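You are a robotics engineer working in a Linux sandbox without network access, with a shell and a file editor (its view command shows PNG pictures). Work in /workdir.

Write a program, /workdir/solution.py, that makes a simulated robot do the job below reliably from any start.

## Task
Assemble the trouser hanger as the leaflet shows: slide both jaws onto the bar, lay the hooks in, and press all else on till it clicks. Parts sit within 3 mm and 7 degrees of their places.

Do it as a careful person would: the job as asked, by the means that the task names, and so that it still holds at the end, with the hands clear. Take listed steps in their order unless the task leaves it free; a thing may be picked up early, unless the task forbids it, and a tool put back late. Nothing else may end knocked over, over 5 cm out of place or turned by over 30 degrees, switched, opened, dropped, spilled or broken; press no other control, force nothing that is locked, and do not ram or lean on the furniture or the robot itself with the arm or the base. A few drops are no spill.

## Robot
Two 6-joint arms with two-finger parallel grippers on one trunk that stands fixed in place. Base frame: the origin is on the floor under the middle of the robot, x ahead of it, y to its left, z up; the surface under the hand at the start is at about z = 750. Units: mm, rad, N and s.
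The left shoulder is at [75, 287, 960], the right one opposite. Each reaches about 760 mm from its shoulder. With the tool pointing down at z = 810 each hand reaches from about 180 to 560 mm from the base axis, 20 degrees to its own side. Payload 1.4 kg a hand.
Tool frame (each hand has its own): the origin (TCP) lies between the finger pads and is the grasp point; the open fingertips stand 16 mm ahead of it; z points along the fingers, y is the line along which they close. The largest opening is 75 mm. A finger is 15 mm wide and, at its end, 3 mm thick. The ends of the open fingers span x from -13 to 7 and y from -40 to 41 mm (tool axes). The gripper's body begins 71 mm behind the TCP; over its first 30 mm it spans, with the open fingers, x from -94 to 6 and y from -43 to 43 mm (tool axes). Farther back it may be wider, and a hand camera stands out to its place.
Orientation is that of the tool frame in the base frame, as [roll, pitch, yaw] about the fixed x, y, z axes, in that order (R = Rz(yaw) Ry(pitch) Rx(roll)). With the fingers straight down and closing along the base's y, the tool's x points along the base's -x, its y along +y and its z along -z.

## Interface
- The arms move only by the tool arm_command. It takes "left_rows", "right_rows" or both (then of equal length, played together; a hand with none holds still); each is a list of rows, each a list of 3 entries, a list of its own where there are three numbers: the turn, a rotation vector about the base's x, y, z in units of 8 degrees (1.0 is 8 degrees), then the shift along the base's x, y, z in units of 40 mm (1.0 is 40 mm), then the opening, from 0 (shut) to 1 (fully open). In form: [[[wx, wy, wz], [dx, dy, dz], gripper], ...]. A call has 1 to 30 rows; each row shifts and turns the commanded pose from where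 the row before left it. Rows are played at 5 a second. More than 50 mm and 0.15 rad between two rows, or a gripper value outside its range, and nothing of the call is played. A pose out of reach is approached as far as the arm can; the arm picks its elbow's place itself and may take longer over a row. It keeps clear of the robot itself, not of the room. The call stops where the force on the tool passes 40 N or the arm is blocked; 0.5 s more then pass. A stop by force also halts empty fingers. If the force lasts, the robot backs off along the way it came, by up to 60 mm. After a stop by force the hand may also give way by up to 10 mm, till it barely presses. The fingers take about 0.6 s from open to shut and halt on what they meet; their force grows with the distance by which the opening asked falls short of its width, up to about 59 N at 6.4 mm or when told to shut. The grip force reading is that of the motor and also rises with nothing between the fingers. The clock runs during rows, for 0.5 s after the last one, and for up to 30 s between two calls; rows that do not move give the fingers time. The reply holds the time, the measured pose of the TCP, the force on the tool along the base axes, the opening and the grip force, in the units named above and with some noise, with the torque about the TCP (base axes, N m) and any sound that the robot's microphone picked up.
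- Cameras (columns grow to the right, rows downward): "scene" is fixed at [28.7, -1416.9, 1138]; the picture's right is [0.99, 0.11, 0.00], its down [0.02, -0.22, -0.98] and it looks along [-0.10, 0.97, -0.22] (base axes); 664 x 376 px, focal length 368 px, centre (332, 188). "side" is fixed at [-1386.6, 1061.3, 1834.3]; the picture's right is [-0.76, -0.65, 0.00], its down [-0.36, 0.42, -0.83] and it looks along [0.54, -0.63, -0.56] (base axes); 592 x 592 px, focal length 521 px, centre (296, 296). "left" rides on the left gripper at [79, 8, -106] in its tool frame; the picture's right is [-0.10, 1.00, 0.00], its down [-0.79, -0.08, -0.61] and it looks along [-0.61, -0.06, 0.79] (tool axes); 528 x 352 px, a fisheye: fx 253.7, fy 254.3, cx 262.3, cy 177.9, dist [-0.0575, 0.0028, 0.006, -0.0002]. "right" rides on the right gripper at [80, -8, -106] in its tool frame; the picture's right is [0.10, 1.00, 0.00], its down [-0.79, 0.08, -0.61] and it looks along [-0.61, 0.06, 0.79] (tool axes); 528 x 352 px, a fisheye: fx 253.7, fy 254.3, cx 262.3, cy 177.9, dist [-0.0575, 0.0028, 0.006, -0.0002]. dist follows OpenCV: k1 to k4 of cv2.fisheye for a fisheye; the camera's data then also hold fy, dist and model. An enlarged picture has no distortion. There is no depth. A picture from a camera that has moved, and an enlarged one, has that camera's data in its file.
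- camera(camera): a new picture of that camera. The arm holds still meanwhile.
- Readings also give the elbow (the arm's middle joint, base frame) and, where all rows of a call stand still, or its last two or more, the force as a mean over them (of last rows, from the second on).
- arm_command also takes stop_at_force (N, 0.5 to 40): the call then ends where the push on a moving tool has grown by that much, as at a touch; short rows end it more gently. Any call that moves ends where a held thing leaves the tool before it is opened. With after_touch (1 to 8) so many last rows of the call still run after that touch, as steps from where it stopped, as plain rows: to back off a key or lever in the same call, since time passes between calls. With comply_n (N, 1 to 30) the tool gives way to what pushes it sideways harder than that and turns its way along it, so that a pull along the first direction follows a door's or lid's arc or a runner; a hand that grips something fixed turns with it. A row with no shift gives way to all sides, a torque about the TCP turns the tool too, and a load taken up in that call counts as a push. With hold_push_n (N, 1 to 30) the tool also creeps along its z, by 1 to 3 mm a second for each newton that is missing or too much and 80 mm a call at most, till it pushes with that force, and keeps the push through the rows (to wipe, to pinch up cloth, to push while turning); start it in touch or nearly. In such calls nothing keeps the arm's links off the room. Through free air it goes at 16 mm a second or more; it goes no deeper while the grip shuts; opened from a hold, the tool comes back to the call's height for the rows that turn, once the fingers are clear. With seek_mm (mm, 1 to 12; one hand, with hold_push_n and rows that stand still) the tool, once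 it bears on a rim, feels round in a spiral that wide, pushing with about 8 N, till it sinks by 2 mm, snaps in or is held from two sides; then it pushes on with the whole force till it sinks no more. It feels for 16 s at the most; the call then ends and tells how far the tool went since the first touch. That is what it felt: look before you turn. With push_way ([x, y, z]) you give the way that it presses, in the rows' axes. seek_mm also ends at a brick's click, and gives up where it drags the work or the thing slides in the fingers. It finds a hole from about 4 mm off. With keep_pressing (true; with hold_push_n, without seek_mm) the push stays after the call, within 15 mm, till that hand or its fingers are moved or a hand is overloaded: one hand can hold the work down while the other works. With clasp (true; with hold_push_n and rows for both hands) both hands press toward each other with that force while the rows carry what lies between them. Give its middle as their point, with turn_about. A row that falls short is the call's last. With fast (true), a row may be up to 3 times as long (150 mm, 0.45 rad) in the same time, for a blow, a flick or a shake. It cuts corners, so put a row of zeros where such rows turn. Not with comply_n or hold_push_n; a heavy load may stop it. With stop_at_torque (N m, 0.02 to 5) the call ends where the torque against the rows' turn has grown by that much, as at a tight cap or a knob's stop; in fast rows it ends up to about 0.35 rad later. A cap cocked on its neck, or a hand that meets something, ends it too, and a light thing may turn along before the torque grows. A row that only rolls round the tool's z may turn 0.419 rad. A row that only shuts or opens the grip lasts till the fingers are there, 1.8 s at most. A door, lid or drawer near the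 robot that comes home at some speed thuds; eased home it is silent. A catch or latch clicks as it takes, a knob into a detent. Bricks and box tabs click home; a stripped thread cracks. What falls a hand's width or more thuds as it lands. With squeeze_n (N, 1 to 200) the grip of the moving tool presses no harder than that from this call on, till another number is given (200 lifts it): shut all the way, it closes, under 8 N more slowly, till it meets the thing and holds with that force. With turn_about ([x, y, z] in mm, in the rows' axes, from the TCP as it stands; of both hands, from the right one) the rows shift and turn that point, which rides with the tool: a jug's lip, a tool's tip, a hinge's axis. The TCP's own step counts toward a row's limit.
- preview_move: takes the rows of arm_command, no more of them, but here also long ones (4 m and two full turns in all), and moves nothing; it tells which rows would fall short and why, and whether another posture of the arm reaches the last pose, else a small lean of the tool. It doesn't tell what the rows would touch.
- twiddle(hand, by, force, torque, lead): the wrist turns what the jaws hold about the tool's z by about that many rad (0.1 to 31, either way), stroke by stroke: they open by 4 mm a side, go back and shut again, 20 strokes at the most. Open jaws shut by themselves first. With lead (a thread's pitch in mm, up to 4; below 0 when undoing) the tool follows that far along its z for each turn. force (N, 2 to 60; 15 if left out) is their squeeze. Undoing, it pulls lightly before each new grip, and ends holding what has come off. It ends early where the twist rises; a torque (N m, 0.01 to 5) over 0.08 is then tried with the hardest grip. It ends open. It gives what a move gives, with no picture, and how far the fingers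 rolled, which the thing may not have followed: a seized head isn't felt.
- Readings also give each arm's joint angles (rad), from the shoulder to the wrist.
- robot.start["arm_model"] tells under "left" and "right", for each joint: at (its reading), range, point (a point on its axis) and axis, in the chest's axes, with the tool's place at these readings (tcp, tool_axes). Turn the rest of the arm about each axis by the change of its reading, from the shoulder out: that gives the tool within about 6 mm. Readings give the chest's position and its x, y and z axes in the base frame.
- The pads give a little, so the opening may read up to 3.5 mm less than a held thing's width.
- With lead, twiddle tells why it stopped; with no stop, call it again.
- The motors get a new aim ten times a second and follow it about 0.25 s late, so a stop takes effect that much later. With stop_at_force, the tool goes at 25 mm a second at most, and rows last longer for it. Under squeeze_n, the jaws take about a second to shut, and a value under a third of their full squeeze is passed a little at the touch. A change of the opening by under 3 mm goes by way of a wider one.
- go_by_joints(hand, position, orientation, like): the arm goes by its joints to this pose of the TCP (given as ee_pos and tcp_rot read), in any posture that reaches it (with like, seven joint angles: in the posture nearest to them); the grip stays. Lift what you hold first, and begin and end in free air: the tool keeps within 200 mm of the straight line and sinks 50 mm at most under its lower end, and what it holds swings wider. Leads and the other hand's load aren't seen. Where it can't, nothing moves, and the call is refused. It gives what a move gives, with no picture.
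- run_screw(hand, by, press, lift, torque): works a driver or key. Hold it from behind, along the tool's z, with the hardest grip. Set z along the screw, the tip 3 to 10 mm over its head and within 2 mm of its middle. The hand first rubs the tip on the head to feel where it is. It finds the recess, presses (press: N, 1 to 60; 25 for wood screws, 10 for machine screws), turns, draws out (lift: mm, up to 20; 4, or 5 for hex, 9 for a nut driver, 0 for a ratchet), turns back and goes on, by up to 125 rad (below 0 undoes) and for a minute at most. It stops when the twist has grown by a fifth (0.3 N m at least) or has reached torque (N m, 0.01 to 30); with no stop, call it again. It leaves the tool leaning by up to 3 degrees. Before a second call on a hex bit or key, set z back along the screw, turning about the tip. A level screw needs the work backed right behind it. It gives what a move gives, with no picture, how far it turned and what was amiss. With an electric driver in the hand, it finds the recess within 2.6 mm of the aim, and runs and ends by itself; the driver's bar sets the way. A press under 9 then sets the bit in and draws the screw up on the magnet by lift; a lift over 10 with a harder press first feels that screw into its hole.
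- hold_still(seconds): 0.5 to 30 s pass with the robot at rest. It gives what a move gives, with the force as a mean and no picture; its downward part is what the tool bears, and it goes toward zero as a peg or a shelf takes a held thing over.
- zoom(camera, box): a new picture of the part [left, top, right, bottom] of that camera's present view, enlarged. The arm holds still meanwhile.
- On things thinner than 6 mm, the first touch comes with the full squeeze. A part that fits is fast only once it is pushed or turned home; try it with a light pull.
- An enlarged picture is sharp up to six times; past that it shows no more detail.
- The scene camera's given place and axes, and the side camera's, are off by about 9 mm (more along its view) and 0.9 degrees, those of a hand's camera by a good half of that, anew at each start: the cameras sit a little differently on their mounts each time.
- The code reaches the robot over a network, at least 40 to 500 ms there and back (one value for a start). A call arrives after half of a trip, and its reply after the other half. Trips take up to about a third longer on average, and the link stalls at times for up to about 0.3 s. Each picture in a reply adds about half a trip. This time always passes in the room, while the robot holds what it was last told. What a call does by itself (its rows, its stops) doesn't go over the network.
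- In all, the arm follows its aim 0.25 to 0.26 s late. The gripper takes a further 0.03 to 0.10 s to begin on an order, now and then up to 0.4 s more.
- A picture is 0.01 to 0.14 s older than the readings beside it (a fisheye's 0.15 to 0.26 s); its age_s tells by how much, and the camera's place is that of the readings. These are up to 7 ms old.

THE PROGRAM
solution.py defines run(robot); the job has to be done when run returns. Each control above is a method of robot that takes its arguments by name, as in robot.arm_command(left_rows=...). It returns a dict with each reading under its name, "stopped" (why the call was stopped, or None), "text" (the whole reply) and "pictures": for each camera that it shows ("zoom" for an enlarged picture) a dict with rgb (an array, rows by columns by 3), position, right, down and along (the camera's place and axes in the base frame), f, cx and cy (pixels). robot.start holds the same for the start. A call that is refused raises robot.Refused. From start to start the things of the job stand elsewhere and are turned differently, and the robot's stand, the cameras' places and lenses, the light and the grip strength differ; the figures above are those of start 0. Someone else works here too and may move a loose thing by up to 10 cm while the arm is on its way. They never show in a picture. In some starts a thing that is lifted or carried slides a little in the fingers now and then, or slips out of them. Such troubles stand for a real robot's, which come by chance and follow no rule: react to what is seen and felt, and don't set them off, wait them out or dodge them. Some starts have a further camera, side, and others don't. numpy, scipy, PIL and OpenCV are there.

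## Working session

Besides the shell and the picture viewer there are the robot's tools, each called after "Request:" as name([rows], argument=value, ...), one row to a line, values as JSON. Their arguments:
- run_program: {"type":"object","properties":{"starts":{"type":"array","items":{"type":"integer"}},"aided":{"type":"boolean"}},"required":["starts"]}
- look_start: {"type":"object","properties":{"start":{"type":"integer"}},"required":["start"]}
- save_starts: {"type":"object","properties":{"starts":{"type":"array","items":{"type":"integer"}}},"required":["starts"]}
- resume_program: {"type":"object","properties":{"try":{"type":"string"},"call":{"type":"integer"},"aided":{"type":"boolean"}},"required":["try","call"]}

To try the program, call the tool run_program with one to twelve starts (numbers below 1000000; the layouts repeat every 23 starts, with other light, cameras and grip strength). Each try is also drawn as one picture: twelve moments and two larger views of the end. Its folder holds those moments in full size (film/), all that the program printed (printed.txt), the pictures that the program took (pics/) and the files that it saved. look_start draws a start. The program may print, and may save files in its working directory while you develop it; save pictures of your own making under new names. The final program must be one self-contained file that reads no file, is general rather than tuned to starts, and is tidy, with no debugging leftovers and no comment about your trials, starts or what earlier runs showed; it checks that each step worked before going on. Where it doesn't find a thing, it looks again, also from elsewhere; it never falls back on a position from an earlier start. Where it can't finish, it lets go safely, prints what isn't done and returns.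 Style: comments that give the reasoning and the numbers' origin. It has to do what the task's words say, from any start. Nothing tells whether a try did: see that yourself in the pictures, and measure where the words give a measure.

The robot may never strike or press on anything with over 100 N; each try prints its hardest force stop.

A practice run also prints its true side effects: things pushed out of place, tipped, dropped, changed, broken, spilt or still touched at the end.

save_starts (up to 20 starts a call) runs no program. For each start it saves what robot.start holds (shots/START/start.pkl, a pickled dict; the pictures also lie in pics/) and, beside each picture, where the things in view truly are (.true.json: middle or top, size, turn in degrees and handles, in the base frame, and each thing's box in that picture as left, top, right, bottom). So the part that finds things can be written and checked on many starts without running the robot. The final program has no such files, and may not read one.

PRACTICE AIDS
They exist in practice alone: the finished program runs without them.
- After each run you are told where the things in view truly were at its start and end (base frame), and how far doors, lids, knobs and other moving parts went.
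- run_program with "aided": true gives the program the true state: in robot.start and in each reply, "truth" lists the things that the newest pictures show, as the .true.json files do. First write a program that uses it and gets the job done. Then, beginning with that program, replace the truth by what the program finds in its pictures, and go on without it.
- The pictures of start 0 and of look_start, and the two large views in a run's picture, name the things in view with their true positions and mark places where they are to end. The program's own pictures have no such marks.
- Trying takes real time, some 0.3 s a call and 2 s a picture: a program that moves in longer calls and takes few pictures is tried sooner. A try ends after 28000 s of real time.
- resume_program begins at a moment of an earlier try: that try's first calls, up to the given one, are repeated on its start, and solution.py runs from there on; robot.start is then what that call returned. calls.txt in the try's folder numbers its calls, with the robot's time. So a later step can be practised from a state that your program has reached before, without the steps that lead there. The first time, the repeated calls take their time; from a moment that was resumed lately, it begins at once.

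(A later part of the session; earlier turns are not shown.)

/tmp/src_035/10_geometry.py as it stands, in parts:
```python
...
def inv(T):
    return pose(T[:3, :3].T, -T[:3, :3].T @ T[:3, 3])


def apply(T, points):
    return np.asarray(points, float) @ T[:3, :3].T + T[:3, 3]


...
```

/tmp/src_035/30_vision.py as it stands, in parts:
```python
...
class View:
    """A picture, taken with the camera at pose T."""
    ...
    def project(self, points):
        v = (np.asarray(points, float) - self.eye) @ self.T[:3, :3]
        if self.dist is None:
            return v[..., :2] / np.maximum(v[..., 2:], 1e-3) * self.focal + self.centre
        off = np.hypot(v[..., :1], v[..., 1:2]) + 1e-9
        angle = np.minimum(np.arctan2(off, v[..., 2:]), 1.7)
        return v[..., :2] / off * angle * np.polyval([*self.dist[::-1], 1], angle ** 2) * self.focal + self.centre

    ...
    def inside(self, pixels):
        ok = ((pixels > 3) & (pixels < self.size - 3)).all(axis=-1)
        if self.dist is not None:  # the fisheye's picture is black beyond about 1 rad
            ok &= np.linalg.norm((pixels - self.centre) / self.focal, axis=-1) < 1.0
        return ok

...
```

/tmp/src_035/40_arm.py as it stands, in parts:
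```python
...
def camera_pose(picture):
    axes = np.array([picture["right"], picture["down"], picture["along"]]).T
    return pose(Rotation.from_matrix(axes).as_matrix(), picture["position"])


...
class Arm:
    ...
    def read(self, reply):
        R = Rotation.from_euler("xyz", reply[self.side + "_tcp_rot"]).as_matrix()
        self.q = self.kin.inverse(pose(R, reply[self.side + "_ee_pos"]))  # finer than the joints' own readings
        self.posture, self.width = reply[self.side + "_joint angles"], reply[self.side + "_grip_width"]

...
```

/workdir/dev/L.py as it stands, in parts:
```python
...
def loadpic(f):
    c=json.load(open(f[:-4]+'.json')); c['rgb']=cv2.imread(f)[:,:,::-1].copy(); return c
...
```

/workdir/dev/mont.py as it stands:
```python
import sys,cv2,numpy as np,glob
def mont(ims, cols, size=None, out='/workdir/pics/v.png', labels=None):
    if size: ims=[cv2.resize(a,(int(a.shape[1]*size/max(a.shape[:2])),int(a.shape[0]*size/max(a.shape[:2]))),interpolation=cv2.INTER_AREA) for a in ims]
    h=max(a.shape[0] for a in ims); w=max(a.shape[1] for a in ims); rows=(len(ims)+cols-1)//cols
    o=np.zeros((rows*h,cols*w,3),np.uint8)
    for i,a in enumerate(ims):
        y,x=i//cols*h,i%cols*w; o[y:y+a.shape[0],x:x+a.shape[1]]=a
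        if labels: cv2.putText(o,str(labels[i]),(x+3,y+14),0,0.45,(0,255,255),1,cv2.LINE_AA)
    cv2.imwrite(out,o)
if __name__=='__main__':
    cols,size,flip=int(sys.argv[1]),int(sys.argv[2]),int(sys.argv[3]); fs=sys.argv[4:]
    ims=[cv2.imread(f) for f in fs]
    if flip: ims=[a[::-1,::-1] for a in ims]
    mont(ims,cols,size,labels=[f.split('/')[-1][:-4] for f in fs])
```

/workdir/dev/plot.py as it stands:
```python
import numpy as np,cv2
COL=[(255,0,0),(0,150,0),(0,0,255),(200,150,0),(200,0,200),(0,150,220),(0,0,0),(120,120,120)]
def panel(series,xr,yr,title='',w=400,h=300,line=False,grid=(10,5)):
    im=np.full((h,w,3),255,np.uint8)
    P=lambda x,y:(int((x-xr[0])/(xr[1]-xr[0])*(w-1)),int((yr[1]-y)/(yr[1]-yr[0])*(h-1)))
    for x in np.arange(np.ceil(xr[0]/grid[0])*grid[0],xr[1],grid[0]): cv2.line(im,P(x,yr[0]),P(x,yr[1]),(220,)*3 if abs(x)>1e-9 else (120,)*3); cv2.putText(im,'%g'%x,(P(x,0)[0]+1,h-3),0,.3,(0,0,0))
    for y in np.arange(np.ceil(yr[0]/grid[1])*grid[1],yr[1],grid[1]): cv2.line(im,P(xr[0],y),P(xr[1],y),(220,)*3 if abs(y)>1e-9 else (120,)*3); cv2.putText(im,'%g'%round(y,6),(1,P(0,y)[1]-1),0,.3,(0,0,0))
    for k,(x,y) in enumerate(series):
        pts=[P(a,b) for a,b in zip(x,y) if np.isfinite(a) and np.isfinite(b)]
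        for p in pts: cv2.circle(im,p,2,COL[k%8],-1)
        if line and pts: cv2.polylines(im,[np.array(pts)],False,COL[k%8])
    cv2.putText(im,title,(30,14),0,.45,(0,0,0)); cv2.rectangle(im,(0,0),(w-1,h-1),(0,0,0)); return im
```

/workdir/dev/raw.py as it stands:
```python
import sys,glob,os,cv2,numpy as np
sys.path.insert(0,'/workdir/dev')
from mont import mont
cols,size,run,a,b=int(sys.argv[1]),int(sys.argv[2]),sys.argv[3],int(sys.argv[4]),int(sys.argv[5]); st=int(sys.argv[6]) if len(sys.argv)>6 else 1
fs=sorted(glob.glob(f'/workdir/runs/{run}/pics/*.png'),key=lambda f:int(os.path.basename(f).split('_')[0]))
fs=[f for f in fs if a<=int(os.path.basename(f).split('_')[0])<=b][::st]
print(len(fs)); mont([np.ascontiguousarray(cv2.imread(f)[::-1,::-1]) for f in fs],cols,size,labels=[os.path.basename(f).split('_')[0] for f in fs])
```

View /workdir/pics/v.png

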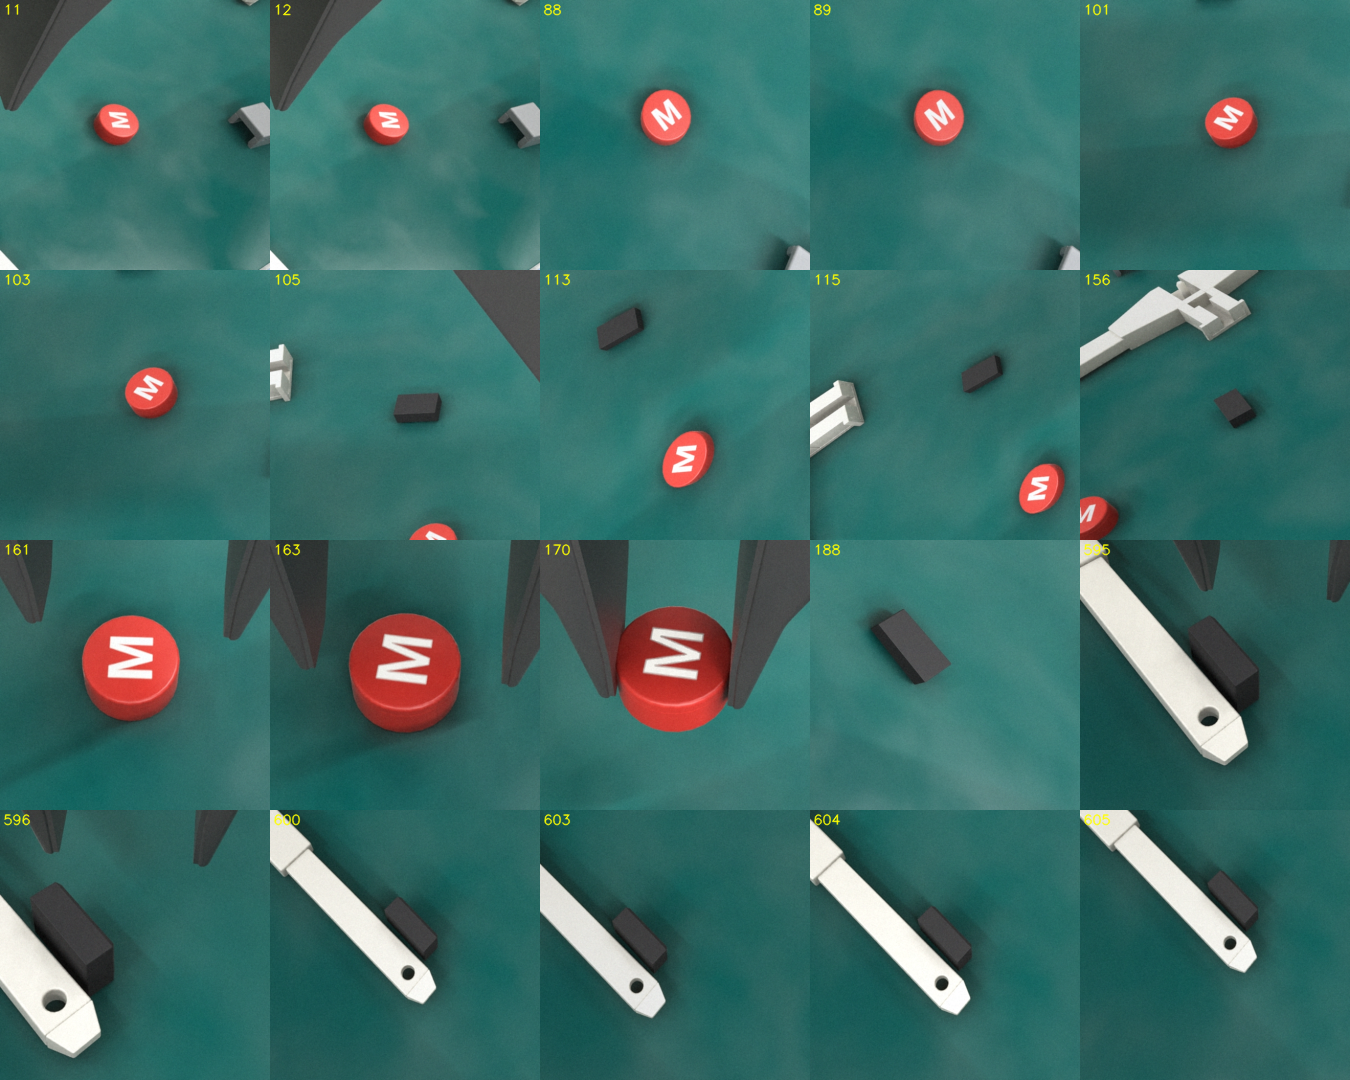

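```bash
cd /workdir; OMP_NUM_THREADS=1 python3 dev/raw.py 6 240 036_start125 567 596
```

```text
10
```

View /workdir/pics/v.png

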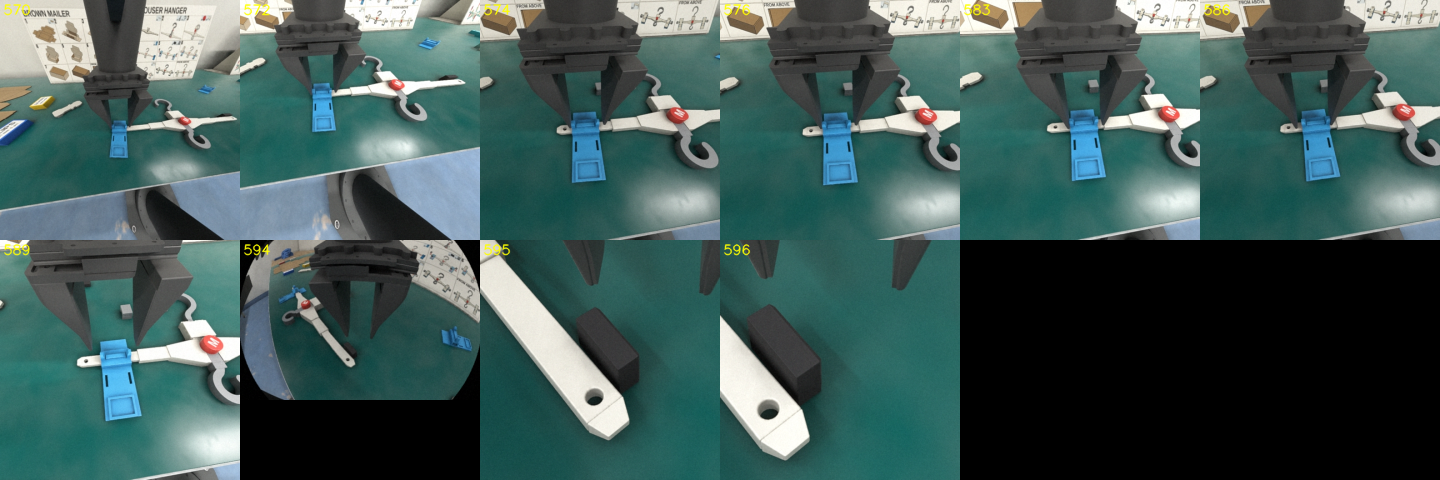

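```bash
cd /workdir; OMP_NUM_THREADS=1 python3 dev/raw.py 5 300 036_start125 470 573; sed -n '520,596p' runs/036_start125/calls.txt | awk '{printf "%s:%s:%s ", $1,$2,substr($4,1,4)}'; cat src/75_fitting.py
```

```text
29
520:586.2:arm_ 521:587.3:arm_ 522:588.3:arm_ 523:589.8:arm_ 524:592.4:arm_ 525:592.6:zoom 526:595.4:arm_ 527:595.5:zoom 528:598.2:arm_ 529:598.4:zoom 530:600.3:arm_ 531:600.5:zoom 532:601.8:arm_ 533:602.9:arm_ 534:603.9:arm_ 535:605.0:arm_ 536:606.0:arm_ 537:606.2:zoom 538:607.5:arm_ 539:608.5:arm_ 540:608.7:zoom 541:610.2:arm_ 542:612.1:arm_ 543:612.3:zoom 544:617.3:arm_ 545:618.2:go_b 546:623.6:arm_ 547:624.5:go_b 548:624.6:came 549:624.9:zoom 550:625.3:zoom 551:628.1:arm_ 552:628.9:go_b 553:629.1:came 554:629.3:zoom 555:629.7:zoom 556:630.0:zoom 557:631.3:zoom 558:631.8:zoom 559:632.2:zoom 560:632.7:zoom 561:633.0:zoom 562:636.4:arm_ 563:637.3:go_b 564:637.4:came 565:637.7:zoom 566:638.1:zoom 567:639.5:zoom 568:640.0:zoom 569:640.5:zoom 570:641.0:zoom 571:641.5:zoom 572:646.6:arm_ 573:647.5:go_b 574:647.6:came 575:647.9:zoom 576:648.3:zoom 577:649.7:zoom 578:650.2:zoom 579:650.6:zoom 580:651.1:zoom 581:651.5:zoom 582:655.3:arm_ 583:656.1:go_b 584:656.3:came 585:656.5:zoom 586:656.9:zoom 587:658.3:zoom 588:658.8:zoom 589:659.1:zoom 590:659.6:zoom 591:660.0:zoom 592:671.9:arm_ 593:672.7:go_b 594:679.2:arm_ 595:680.0:go_b 596:680.2:came # --------------------------------------------------------------------------------------
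# Fitting a part to the hanger
# --------------------------------------------------------------------------------------

# Where a part is tried if it catches on a rim: mm along and across the line of sight, which is the less sure.
TRIALS = ((0, 0), (0, 0), (0.9, 0), (-0.9, 0), (0, 0.8), (0, -0.8))
# Forces, in turn till it clicks.  Harder pressing would tilt a part that is held between the fingers.
# The joints' friction adds up to 10 N, and the arm stops at 40 N.
HELD_PRESSES, FINGERTIP_PRESSES = (4, 10, 14), (8, 15, 22)
JAW_PLAY = 6.0  # the fingers push a jaw without gripping it, so that it can follow the bar


class Fitting(Handling):
    frame_astray = False

    @property
    def frame(self):
        return next(part for part in self.bench.parts if part.kind is FRAME)

    def jaws(self, side=None):
        """Those on the bar; with `side`, only the one on that side of its middle."""
        return [part for part in self.bench.riders(self.frame)
                if part.kind is JAW and (side is None or part.local[0, 3] * side > 0)]

    def base_of(self, seat):
        return self.frame if seat.on is None else seat.on.part

    # ---- looking at the hanger

    def arrange(self, T, places):
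        self.frame.T = T
        for jaw, place in zip(self.jaws(), places):
            jaw.local = place

    def fit_hanger(self, view, others, point, T, places, reach=0):
        """Fits the hanger as a whole and then the jaws, which have play, starting from the frame's pose T and the
        jaws' places on it.  Returns the fit with the new pose and places."""
        frame, riders = self.frame, self.bench.riders(self.frame)
        self.arrange(levelled(T, view.eye, np.asarray(point)), places)
        if reach:
            frame.T = best_of(search(view, frame, others, reach, (-2, 0, 2), point))[1]
        fit(view, frame, others, [3, 3, 1, 0.6, 0.6, 3], point, riders=riders)
        for jaw in self.jaws():
            x, y, _ = jaw.local[:3, 3]  # the bar leaves it 0.6 mm to either side
            jaw.local = pose(rot(yaw_of(jaw.local) * UP), (x, np.clip(y, -0.6, 0.6), 0))
            fit(view, jaw, others, [1, 0.2, 0.1, 0.3, 0.1, 1], (0, 0, 6), riders=self.bench.riders(jaw))
        return fit(view, frame, others, [0.05] * 6, point, (0.4,), riders), frame.T, [jaw.local for jaw in self.jaws()]

    def sight_hanger(self, view, arm, point, reach=0):
        """Locates the hanger, most exactly near a point of it."""
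        self.frame.touched()
        attempt = functools.partial(self.fit_hanger, view, [arm.body()] + self.bench.parts, point)
        before = self.frame.T, [jaw.local for jaw in self.jaws()]
        best = attempt(*before, reach)
        if best[0].share < 0.5:
            best = best_of([best, attempt(*before, reach + 12)])
        if best[0].share < 0.8:
            best = best_of([best, attempt(*best[1:])])
        (share, count), T, places = best
        if share < 0.8 and self.jaws(point[0]):
            # A jaw slides at a touch, and then the fit has stayed either with the frame or with the jaw.
            slides = [attempt(T @ shift(-back), [shift(way * (place[0, 3] * point[0] > 0)) @ place for place in places])
                      for way in (-6.5, -3, 3, 6.5) for back in (0, way)]
            best = best_of([best] + [slide for slide in slides
                                     if slide[0].share * min(slide[0].count, count) > (share + 0.06) * count])
            note('slid', share, best[0].share, [p[0, 3] for p in places], [p[0, 3] for p in best[2]]) if best[1] is not T else 0
        if best[0].share < 0.45:
            self.arrange(*before)
            self.frame_astray = True
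            raise Setback("the frame is no longer where it was")
        self.arrange(*best[1:])

    def sight_jaw(self, arm, jaw, reach):
        """Locates a jaw and the frame each by itself.  False if the jaw is not seen on the bar's line."""
        frame, others, expected = self.frame, [arm.body()] + self.bench.parts, jaw.local
        point = (math.copysign(JAW_PLACE, jaw.local[0, 3]), 0, 6)
        view = arm.zoom(apply(frame.T, point), 90)
        jaw.ride_on(None)
        try:
            self.sight_hanger(view, arm, point, reach)
            jaw.T = frame.T @ shift(z=-TABLE) @ flat(*(inv(frame.T) @ jaw.T)[:2, 3], 0)
            jaw.T = best_of(search(view, jaw, others, reach, (-4, 0, 4)))[1]
            share = fit(view, jaw, others, [3, 3, 0.3, 1, 0.5, 3], (0, 0, 6), riders=self.bench.riders(jaw)).share
            self.sight_hanger(view, arm, point)
            seen = inv(frame.T) @ jaw.T
        finally:
            jaw.carrier, jaw.local = frame, expected
        note('jaw', seen[:3, 3], np.degrees(yaw_of(seen)), share)
        if share > 0.45 and abs(seen[1, 3]) < 3.5 and abs(yaw_of(seen)) < 0.15:
            jaw.local = seen
        return jaw.local is seen

    def find_hanger(self):
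        """Looks for the frame with all that is on it, whose patch in a picture is no longer that of one part."""
        frame = self.frame
        before, riders = frame.T, self.bench.riders(frame)
        fixed = [part for part in riders if part.carrier is frame and part.kind is not JAW]  # a jaw may have slid
        for arm, T in self.viewpoints(frame.centre, 170):
            self.go(arm, T, 75)
            view, others = arm.zoom(before[:3, 3], 300), [arm.body()] + riders
            guesses = []
            for turn in np.radians(range(-60, 61, 4)):
                frame.T = flat(*before[:2, 3], yaw_of(before) + turn)
                guesses += search(view, frame, others, 115, per_mm=0.4)
            for _, frame.T in sorted(guesses, key=lambda guess: -guess[0])[:3]:
                reaches = (9, 7, 5, 3, 2, 1.5, 1, 0.6)
                if fit(view, frame, others, [20, 20, 4, 1, 1, 6], None, reaches, fixed).share > 0.55:
                    self.frame_astray = False
                    return
            frame.T = before
        raise Setback("the frame is not to be found")

    def look_at(self, arm, seat, reach=0):
        point = apply(seat.in_frame, seat.key)
        view = arm.zoom(apply(self.frame.T, point) + 10 * UP, 42 if seat.on is None and not reach else 60)
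        self.sight_hanger(view, arm, point, reach)
        if arm.load:
            self.check_load(arm, view)
        return view

    def first_look_at(self, arm, seat):
        """A jaw slides easily, so the one on that side is located anew too."""
        located = any(self.sight_jaw(arm, jaw, 12) for jaw in self.jaws(seat.in_frame[0, 3]))
        return self.look_at(arm, seat, 0 if located else 9)

    def locate(self, arm, part, reach=10):
        if part.seat:
            self.look_at(arm, part.seat, reach)
        elif self.bench.riders(part):
            self.sight_hanger(arm.zoom(part.centre, part.shape.radius), arm, part.shape.middle, reach)
        else:
            return super().locate(arm, part, reach)
        return part.T

    def offset(self, seat, part):
        """Where the part's key point is, from its place."""
        return apply(inv(self.base_of(seat).T @ seat.local) @ part.T, seat.key) - seat.key

    def sits(self, view, arm, seat):
        """True if the picture shows the part in its seat; False if it shows it perched nearby, which pose is then
        noted; None if it shows neither."""
        part, seated = seat.part, self.base_of(seat).T @ seat.local
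        others = [arm.body()] + [other for other in self.bench.parts if other is not part]
        body = Body(part.shape, seated)
        share = fit(view, body, others, [1, 1, 1, 1.5, 1.5, 2], seat.key).share
        if share < 0.88:
            starts = [Body(part.shape, shift(z=height) @ seated) for height in (0, *seat.entries)]
            share, body = best_of([(share + 0.02, body), find_propped(view, starts, others, 10, range(-12, 13, 6))])
        note('sits', str(seat), share, self.offset(seat, body), np.degrees(rotvec((inv(seated) @ body.T)[:3, :3])))
        sits = bool(np.linalg.norm(self.offset(seat, body)) < 2.8)
        verdict = sits if share > (0.6 if sits else 0.8) else None
        part.T = body.T if verdict is False else seated
        return verdict

    # ---- laying in and pressing on

    def tool_over(self, seat, part, height):
        return self.base_of(seat).T @ seat.local @ shift(z=height) @ inv(part.local)

    def insert(self, seat, option):
        arm = option.grip.arm
        part, clicks = arm.load, arm.clicks
        part.T = part.T @ inv(option.T) @ nearest_equal(part.kind, option.T, self.frame.T)
        # A lever hides its jaw, so that is first looked at from beside.
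        beside = shift(*self.frame.T[:3, 0] * -0.42 * seat.in_frame[0, 3] * (part.kind is LEVER))
        self.approach(arm, beside @ self.tool_over(seat, part, 0))
        self.first_look_at(arm, seat)
        if part.kind is LEVER:
            self.go(arm, self.tool_over(seat, part, 0))
        try:
            if not any(self.lower_into(arm, seat, trial) for trial in TRIALS):
                raise Setback(f"the {seat} does not go in")
            for force in HELD_PRESSES[1:]:
                if seat.clicks and arm.clicks == clicks:
                    arm.press(force)
                    note('pressed', force, self.offset(seat, part))
        except Setback:
            if arm.clicks == clicks:  # otherwise it is fast, and lifting it would lift the hanger
                raise
        arm.load = None
        part.ride_on(self.base_of(seat))
        part.local, part.seat, seat.part = seat.local, seat, part
        try:
            self.let_go(arm, 9)
        finally:
            seat.has_clicked = arm.clicks > clicks
        view = self.look_at(arm, seat, 4)
        seat.doubtful = not (seat.has_clicked or self.sits(view, arm, seat))

    def lower_into(self, arm, seat, trial):
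        """One try at lowering the held part past its rims.  True if it got down or clicked."""
        part, clicks = arm.load, arm.clicks

        def higher_than(level):
            return arm.clicks == clicks and self.offset(seat, part)[2] > level

        for entry in seat.entries:
            if higher_than(entry - 3):
                self.line_up(arm, seat, entry, trial)
                note('aligned', self.offset(seat, part))
            while higher_than(entry - 2) and arm.tap(1.5):
                pass
            if higher_than(max(entry - 2, 2.5)):
                arm.press(2)  # enough to slide down a chamfer
            note('entered', self.offset(seat, part))
            if higher_than(max(entry - 2, 2.5)):
                break
        else:
            if higher_than(2.5):
                self.look_at(arm, seat)
                arm.glide(self.tool_over(seat, part, 0), step=3)
            if higher_than(-5):
                arm.press(HELD_PRESSES[0])
                note('pressed', 4, self.offset(seat, part))
            if not higher_than(seat.down):
                return True
        # It stands on a rim, whose height is known.  That tells the distance better than a picture does.
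        sight = part.centre - arm.camera(arm.q)[:3, 3]
        part.T = shift(*sight / sight[2] * np.clip(entry - self.offset(seat, part)[2], -2, 1)) @ part.T
        note('RIM')
        return False

    def line_up(self, arm, seat, entry, trial):
        """Holds the part just over a rim, so that the shoulder alone, which also draws it in, lowers it inside."""
        part, clicks, hover = arm.load, arm.clicks, 1.7
        if self.offset(seat, part)[2] > entry + 6:
            arm.glide(self.tool_over(seat, part, entry + 3.5))
        for _ in range(6):  # the wrist has some play that no reading shows, so each few pulses need a new look
            if arm.clicks > clicks:
                return
            self.look_at(arm, seat)
            key, gap = apply(part.local, seat.key), self.offset(seat, part)[2] - entry
            aside = arm.descent(key) * np.clip(gap, 0.8, 2.6) + arm.T[:2, :2] @ trial
            goal = shift(*aside, hover) @ self.tool_over(seat, part, entry)
            if gap < 0.4:
                arm.trim(shift(z=hover - gap) @ arm.T, key, 1.5, 0.9, 3)
            elif arm.trim(goal, key, 0.45, 1.1, 1.0, pulses=0):
                return
            if arm.clicks == clicks:
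                arm.trim(goal, key, 0.35, 0.9, 0.8, pulses=3)

    def press_on(self, seat):
        """Presses on a part with the shut fingers, which leaves it free to find its own way.  True at a click."""
        def spot():
            point = apply(seat.part.T, [seat.key])
            return np.r_[point[0, :2], TABLE + Relief(self.bench).height[self.bench.cells(point)]]

        def touching(heading, lean):
            T = hand_pose(spot(), heading, lean)
            return T @ shift(*TIP - corner(lean))

        def corner(lean):
            """The fingers lean a little, so that it is known which corner of their 12 mm wide ends touches."""
            return TIP + [4.5 if lean > 0 else -5.5, 0, 0]

        stances = itertools.product(self.arms, yaw_of(self.frame.T) + np.radians([90, -90]), (0.1, -0.1, 0.3))
        arm, heading, lean = min(stances, key=lambda s: s[0].strain(touching(*s[1:])) + 4 * abs(s[2]))
        self.go(arm, touching(heading, lean), 40)
        view = self.first_look_at(arm, seat)
        if not (seat.has_clicked or self.sits(view, arm, seat)):
            seat.doubtful = True
            raise Setback(f"the {seat} is not ready to be pressed")
        arm.glide(shift(z=6) @ touching(heading, lean), 0)
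        self.look_at(arm, seat)
        clicks, point = arm.clicks, corner(lean)
        arm.trim(shift(*arm.descent(point) * 2.5, 3.5) @ touching(heading, lean), point, 0.7, 1, 5)
        floor = spot()[2] - 3
        while arm.clicks == clicks and apply(arm.T, point)[2] > floor and arm.tap(1.5):
            pass
        for force in FINGERTIP_PRESSES:
            if arm.clicks == clicks and apply(arm.T, point)[2] > floor:
                arm.press(force, point)
                note('pushed', force, apply(arm.T, point) - spot())
        arm.rise()
        return arm.clicks > clicks

    # ---- the jaws

    def slide_on(self, seat, option):
        """Sets a jaw down just off the bar's end, whose taper leads it on, and pushes it to its place."""
        arm = option.grip.arm
        jaw, frame, start = arm.load, self.frame, seat.stations[0]
        end = (math.copysign(STOP_PLACE, start[0, 3]), 0, 6)

        def look(reach):
            view = arm.zoom(apply(frame.T, end), 75)
            self.sight_hanger(view, arm, end, reach)
            self.check_load(arm, view)
            return frame.T @ start @ inv(jaw.local)

        self.approach(arm, frame.T @ start @ inv(jaw.local))
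        arm.glide(shift(z=3) @ look(8))
        arm.trim(shift(z=1) @ look(0), TIP, 1, 1, 1)
        arm.tap(1)
        tool = inv(jaw.local)
        arm.load = None
        jaw.ride_on(frame)
        jaw.seat, seat.part = seat, jaw
        arm.fingers(option.grip.hold.width + JAW_PLAY)
        self.push_jaw(arm, seat, shift(z=1.5) @ tool)

    def adjust_jaw(self, seat, grip):
        """Pushes a jaw by its hinge posts, above the end stop, back to its place."""
        arm, jaw, tool = grip.arm, seat.part, shift(z=3.7) @ grip.tool
        self.grip_in_use = grip
        self.go(arm, jaw.T @ tool, grip.hold.width + JAW_PLAY + 6)
        self.follow_jaw(arm, seat, 9)
        arm.glide(shift(z=2) @ jaw.T @ tool)
        self.follow_jaw(arm, seat, 4)
        arm.trim(jaw.T @ tool, TIP, 1, 0.7, 1.5)
        arm.fingers(grip.hold.width + JAW_PLAY)
        self.push_jaw(arm, seat, tool)

    def push_jaw(self, arm, seat, tool):
        """With the fingers loosely round the jaw at `tool`, moves it along the bar, looking after each push."""
        jaw, frame = seat.part, self.frame
        frame_at_first, extra = frame.T, 0.0
        for _ in range(10):
            way = -self.offset(seat, jaw)[0]
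            if abs(way) < 0.9:
                break
            sense = np.sign(way)
            step = way if abs(way) < 6 else sense * min(abs(way) - 2.5, 22)
            goal = frame.T @ shift(jaw.local[0, 3] + step + sense * (JAW_PLAY / 2 + extra)) @ tool
            if abs(way) < 6:
                arm.trim(goal, TIP, 0.5, 1.2, 2, pulses=6)
            else:
                arm.glide(goal, step=4)
            jaw.local = shift(step) @ jaw.local
            self.follow_jaw(arm, seat, abs(step) + 4)
            extra += 0.6 * (abs(self.offset(seat, jaw)[0] + way) < 0.4)  # the finger did not get to it
            if apart(frame.shape, frame.T, frame_at_first) > 25:
                seat.doubtful = abs(jaw.local[0, 3]) > BAR_END + 10
                raise Setback(f"the {seat} jams and pushes the frame away")
        self.let_go(arm, 4)
        self.follow_jaw(arm, seat, 4)

    def follow_jaw(self, arm, seat, reach):
        if not self.sight_jaw(arm, seat.part, reach):
            seat.doubtful = True
            raise Setback(f"the {seat} is not on the bar")
```

View /workdir/pics/v.png

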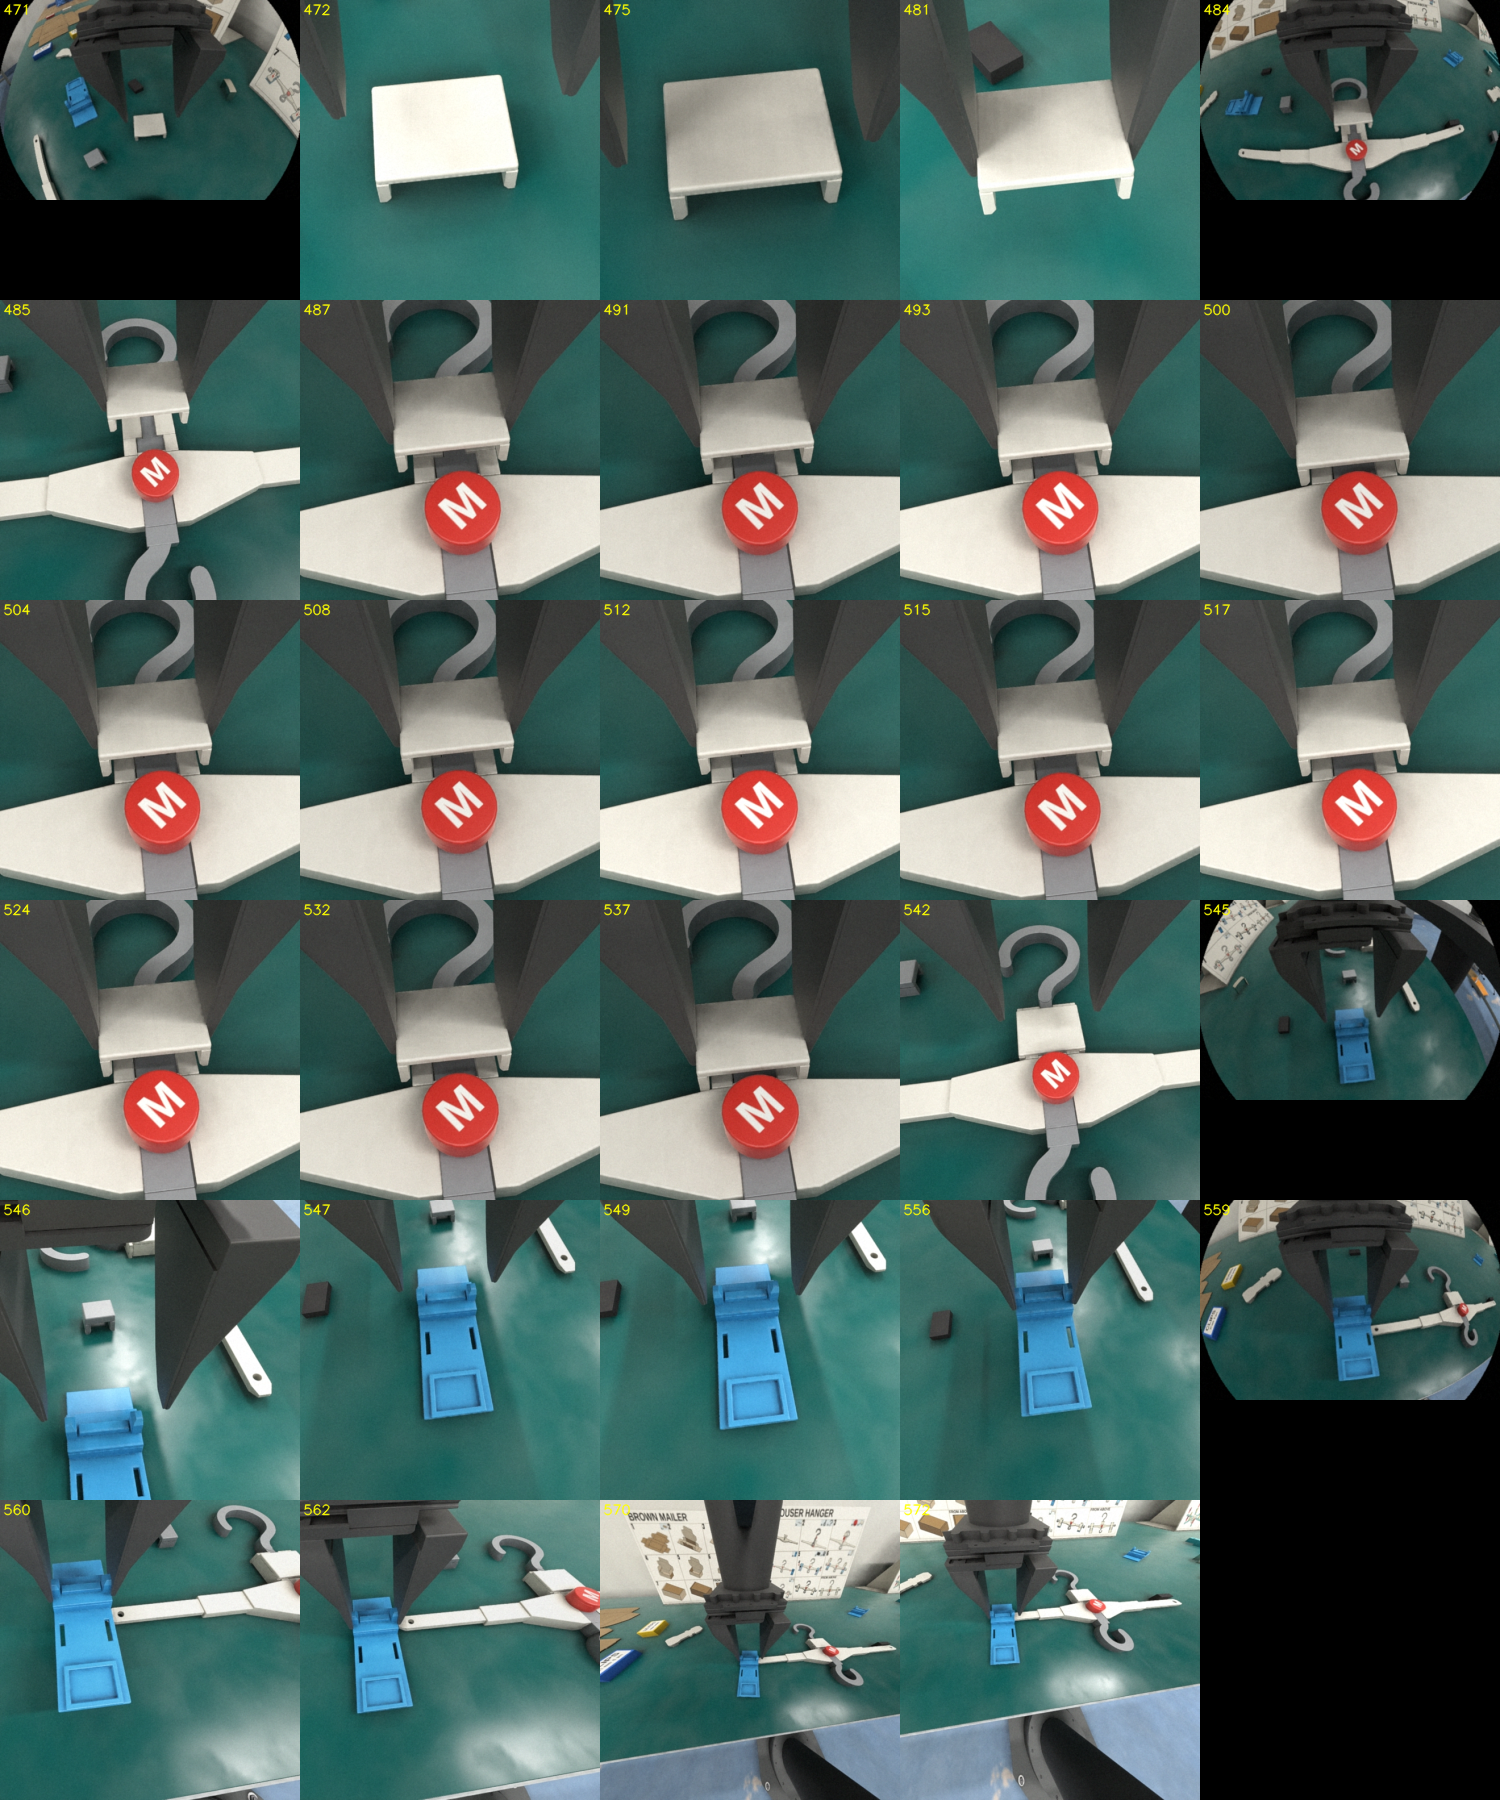

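```bash
cd /workdir; cat > /tmp/spot2.py <<'E'
exec(open('/workdir/dev/L.py').read())
run=sys.argv[1]; p=np.array([float(a) for a in sys.argv[2].split(',')]); a,b=int(sys.argv[3]),int(sys.argv[4])
fs=sorted(glob.glob(f'/workdir/runs/{run}/pics/*.png'),key=lambda f:int(os.path.basename(f).split('_')[0]))
ims=[];L=[]
for f in fs:
    n=int(os.path.basename(f).split('_')[0])
    if not a<=n<=b: continue
    c=loadpic(f); v=View(c,camera_pose(c)); px=v.project(p[None])[0]
    q=apply(inv(v.T),p)
    if q[2]<=0 or not v.inside(px[None])[0]: continue
    r=max(25,c['f']*90/np.linalg.norm(q))
    im=cv2.getRectSubPix(cv2.imread(f),(int(2*r),int(2*r)),tuple(px.astype(float)))
    ims.append(np.ascontiguousarray(cv2.resize(im,(250,250),interpolation=cv2.INTER_CUBIC)[::-1,::-1])); L.append(str(n))
print(L)
mont(ims[:36],6,250,labels=L[:36])
E
OMP_NUM_THREADS=1 python3 /tmp/spot2.py 036_start125 358,-79,757 150 490
```

```text
['154', '155', '156', '160', '161', '163', '170', '173', '187', '188', '189', '191', '208', '224', '242', '253', '267', '329', '344', '376', '410', '425', '484']
```

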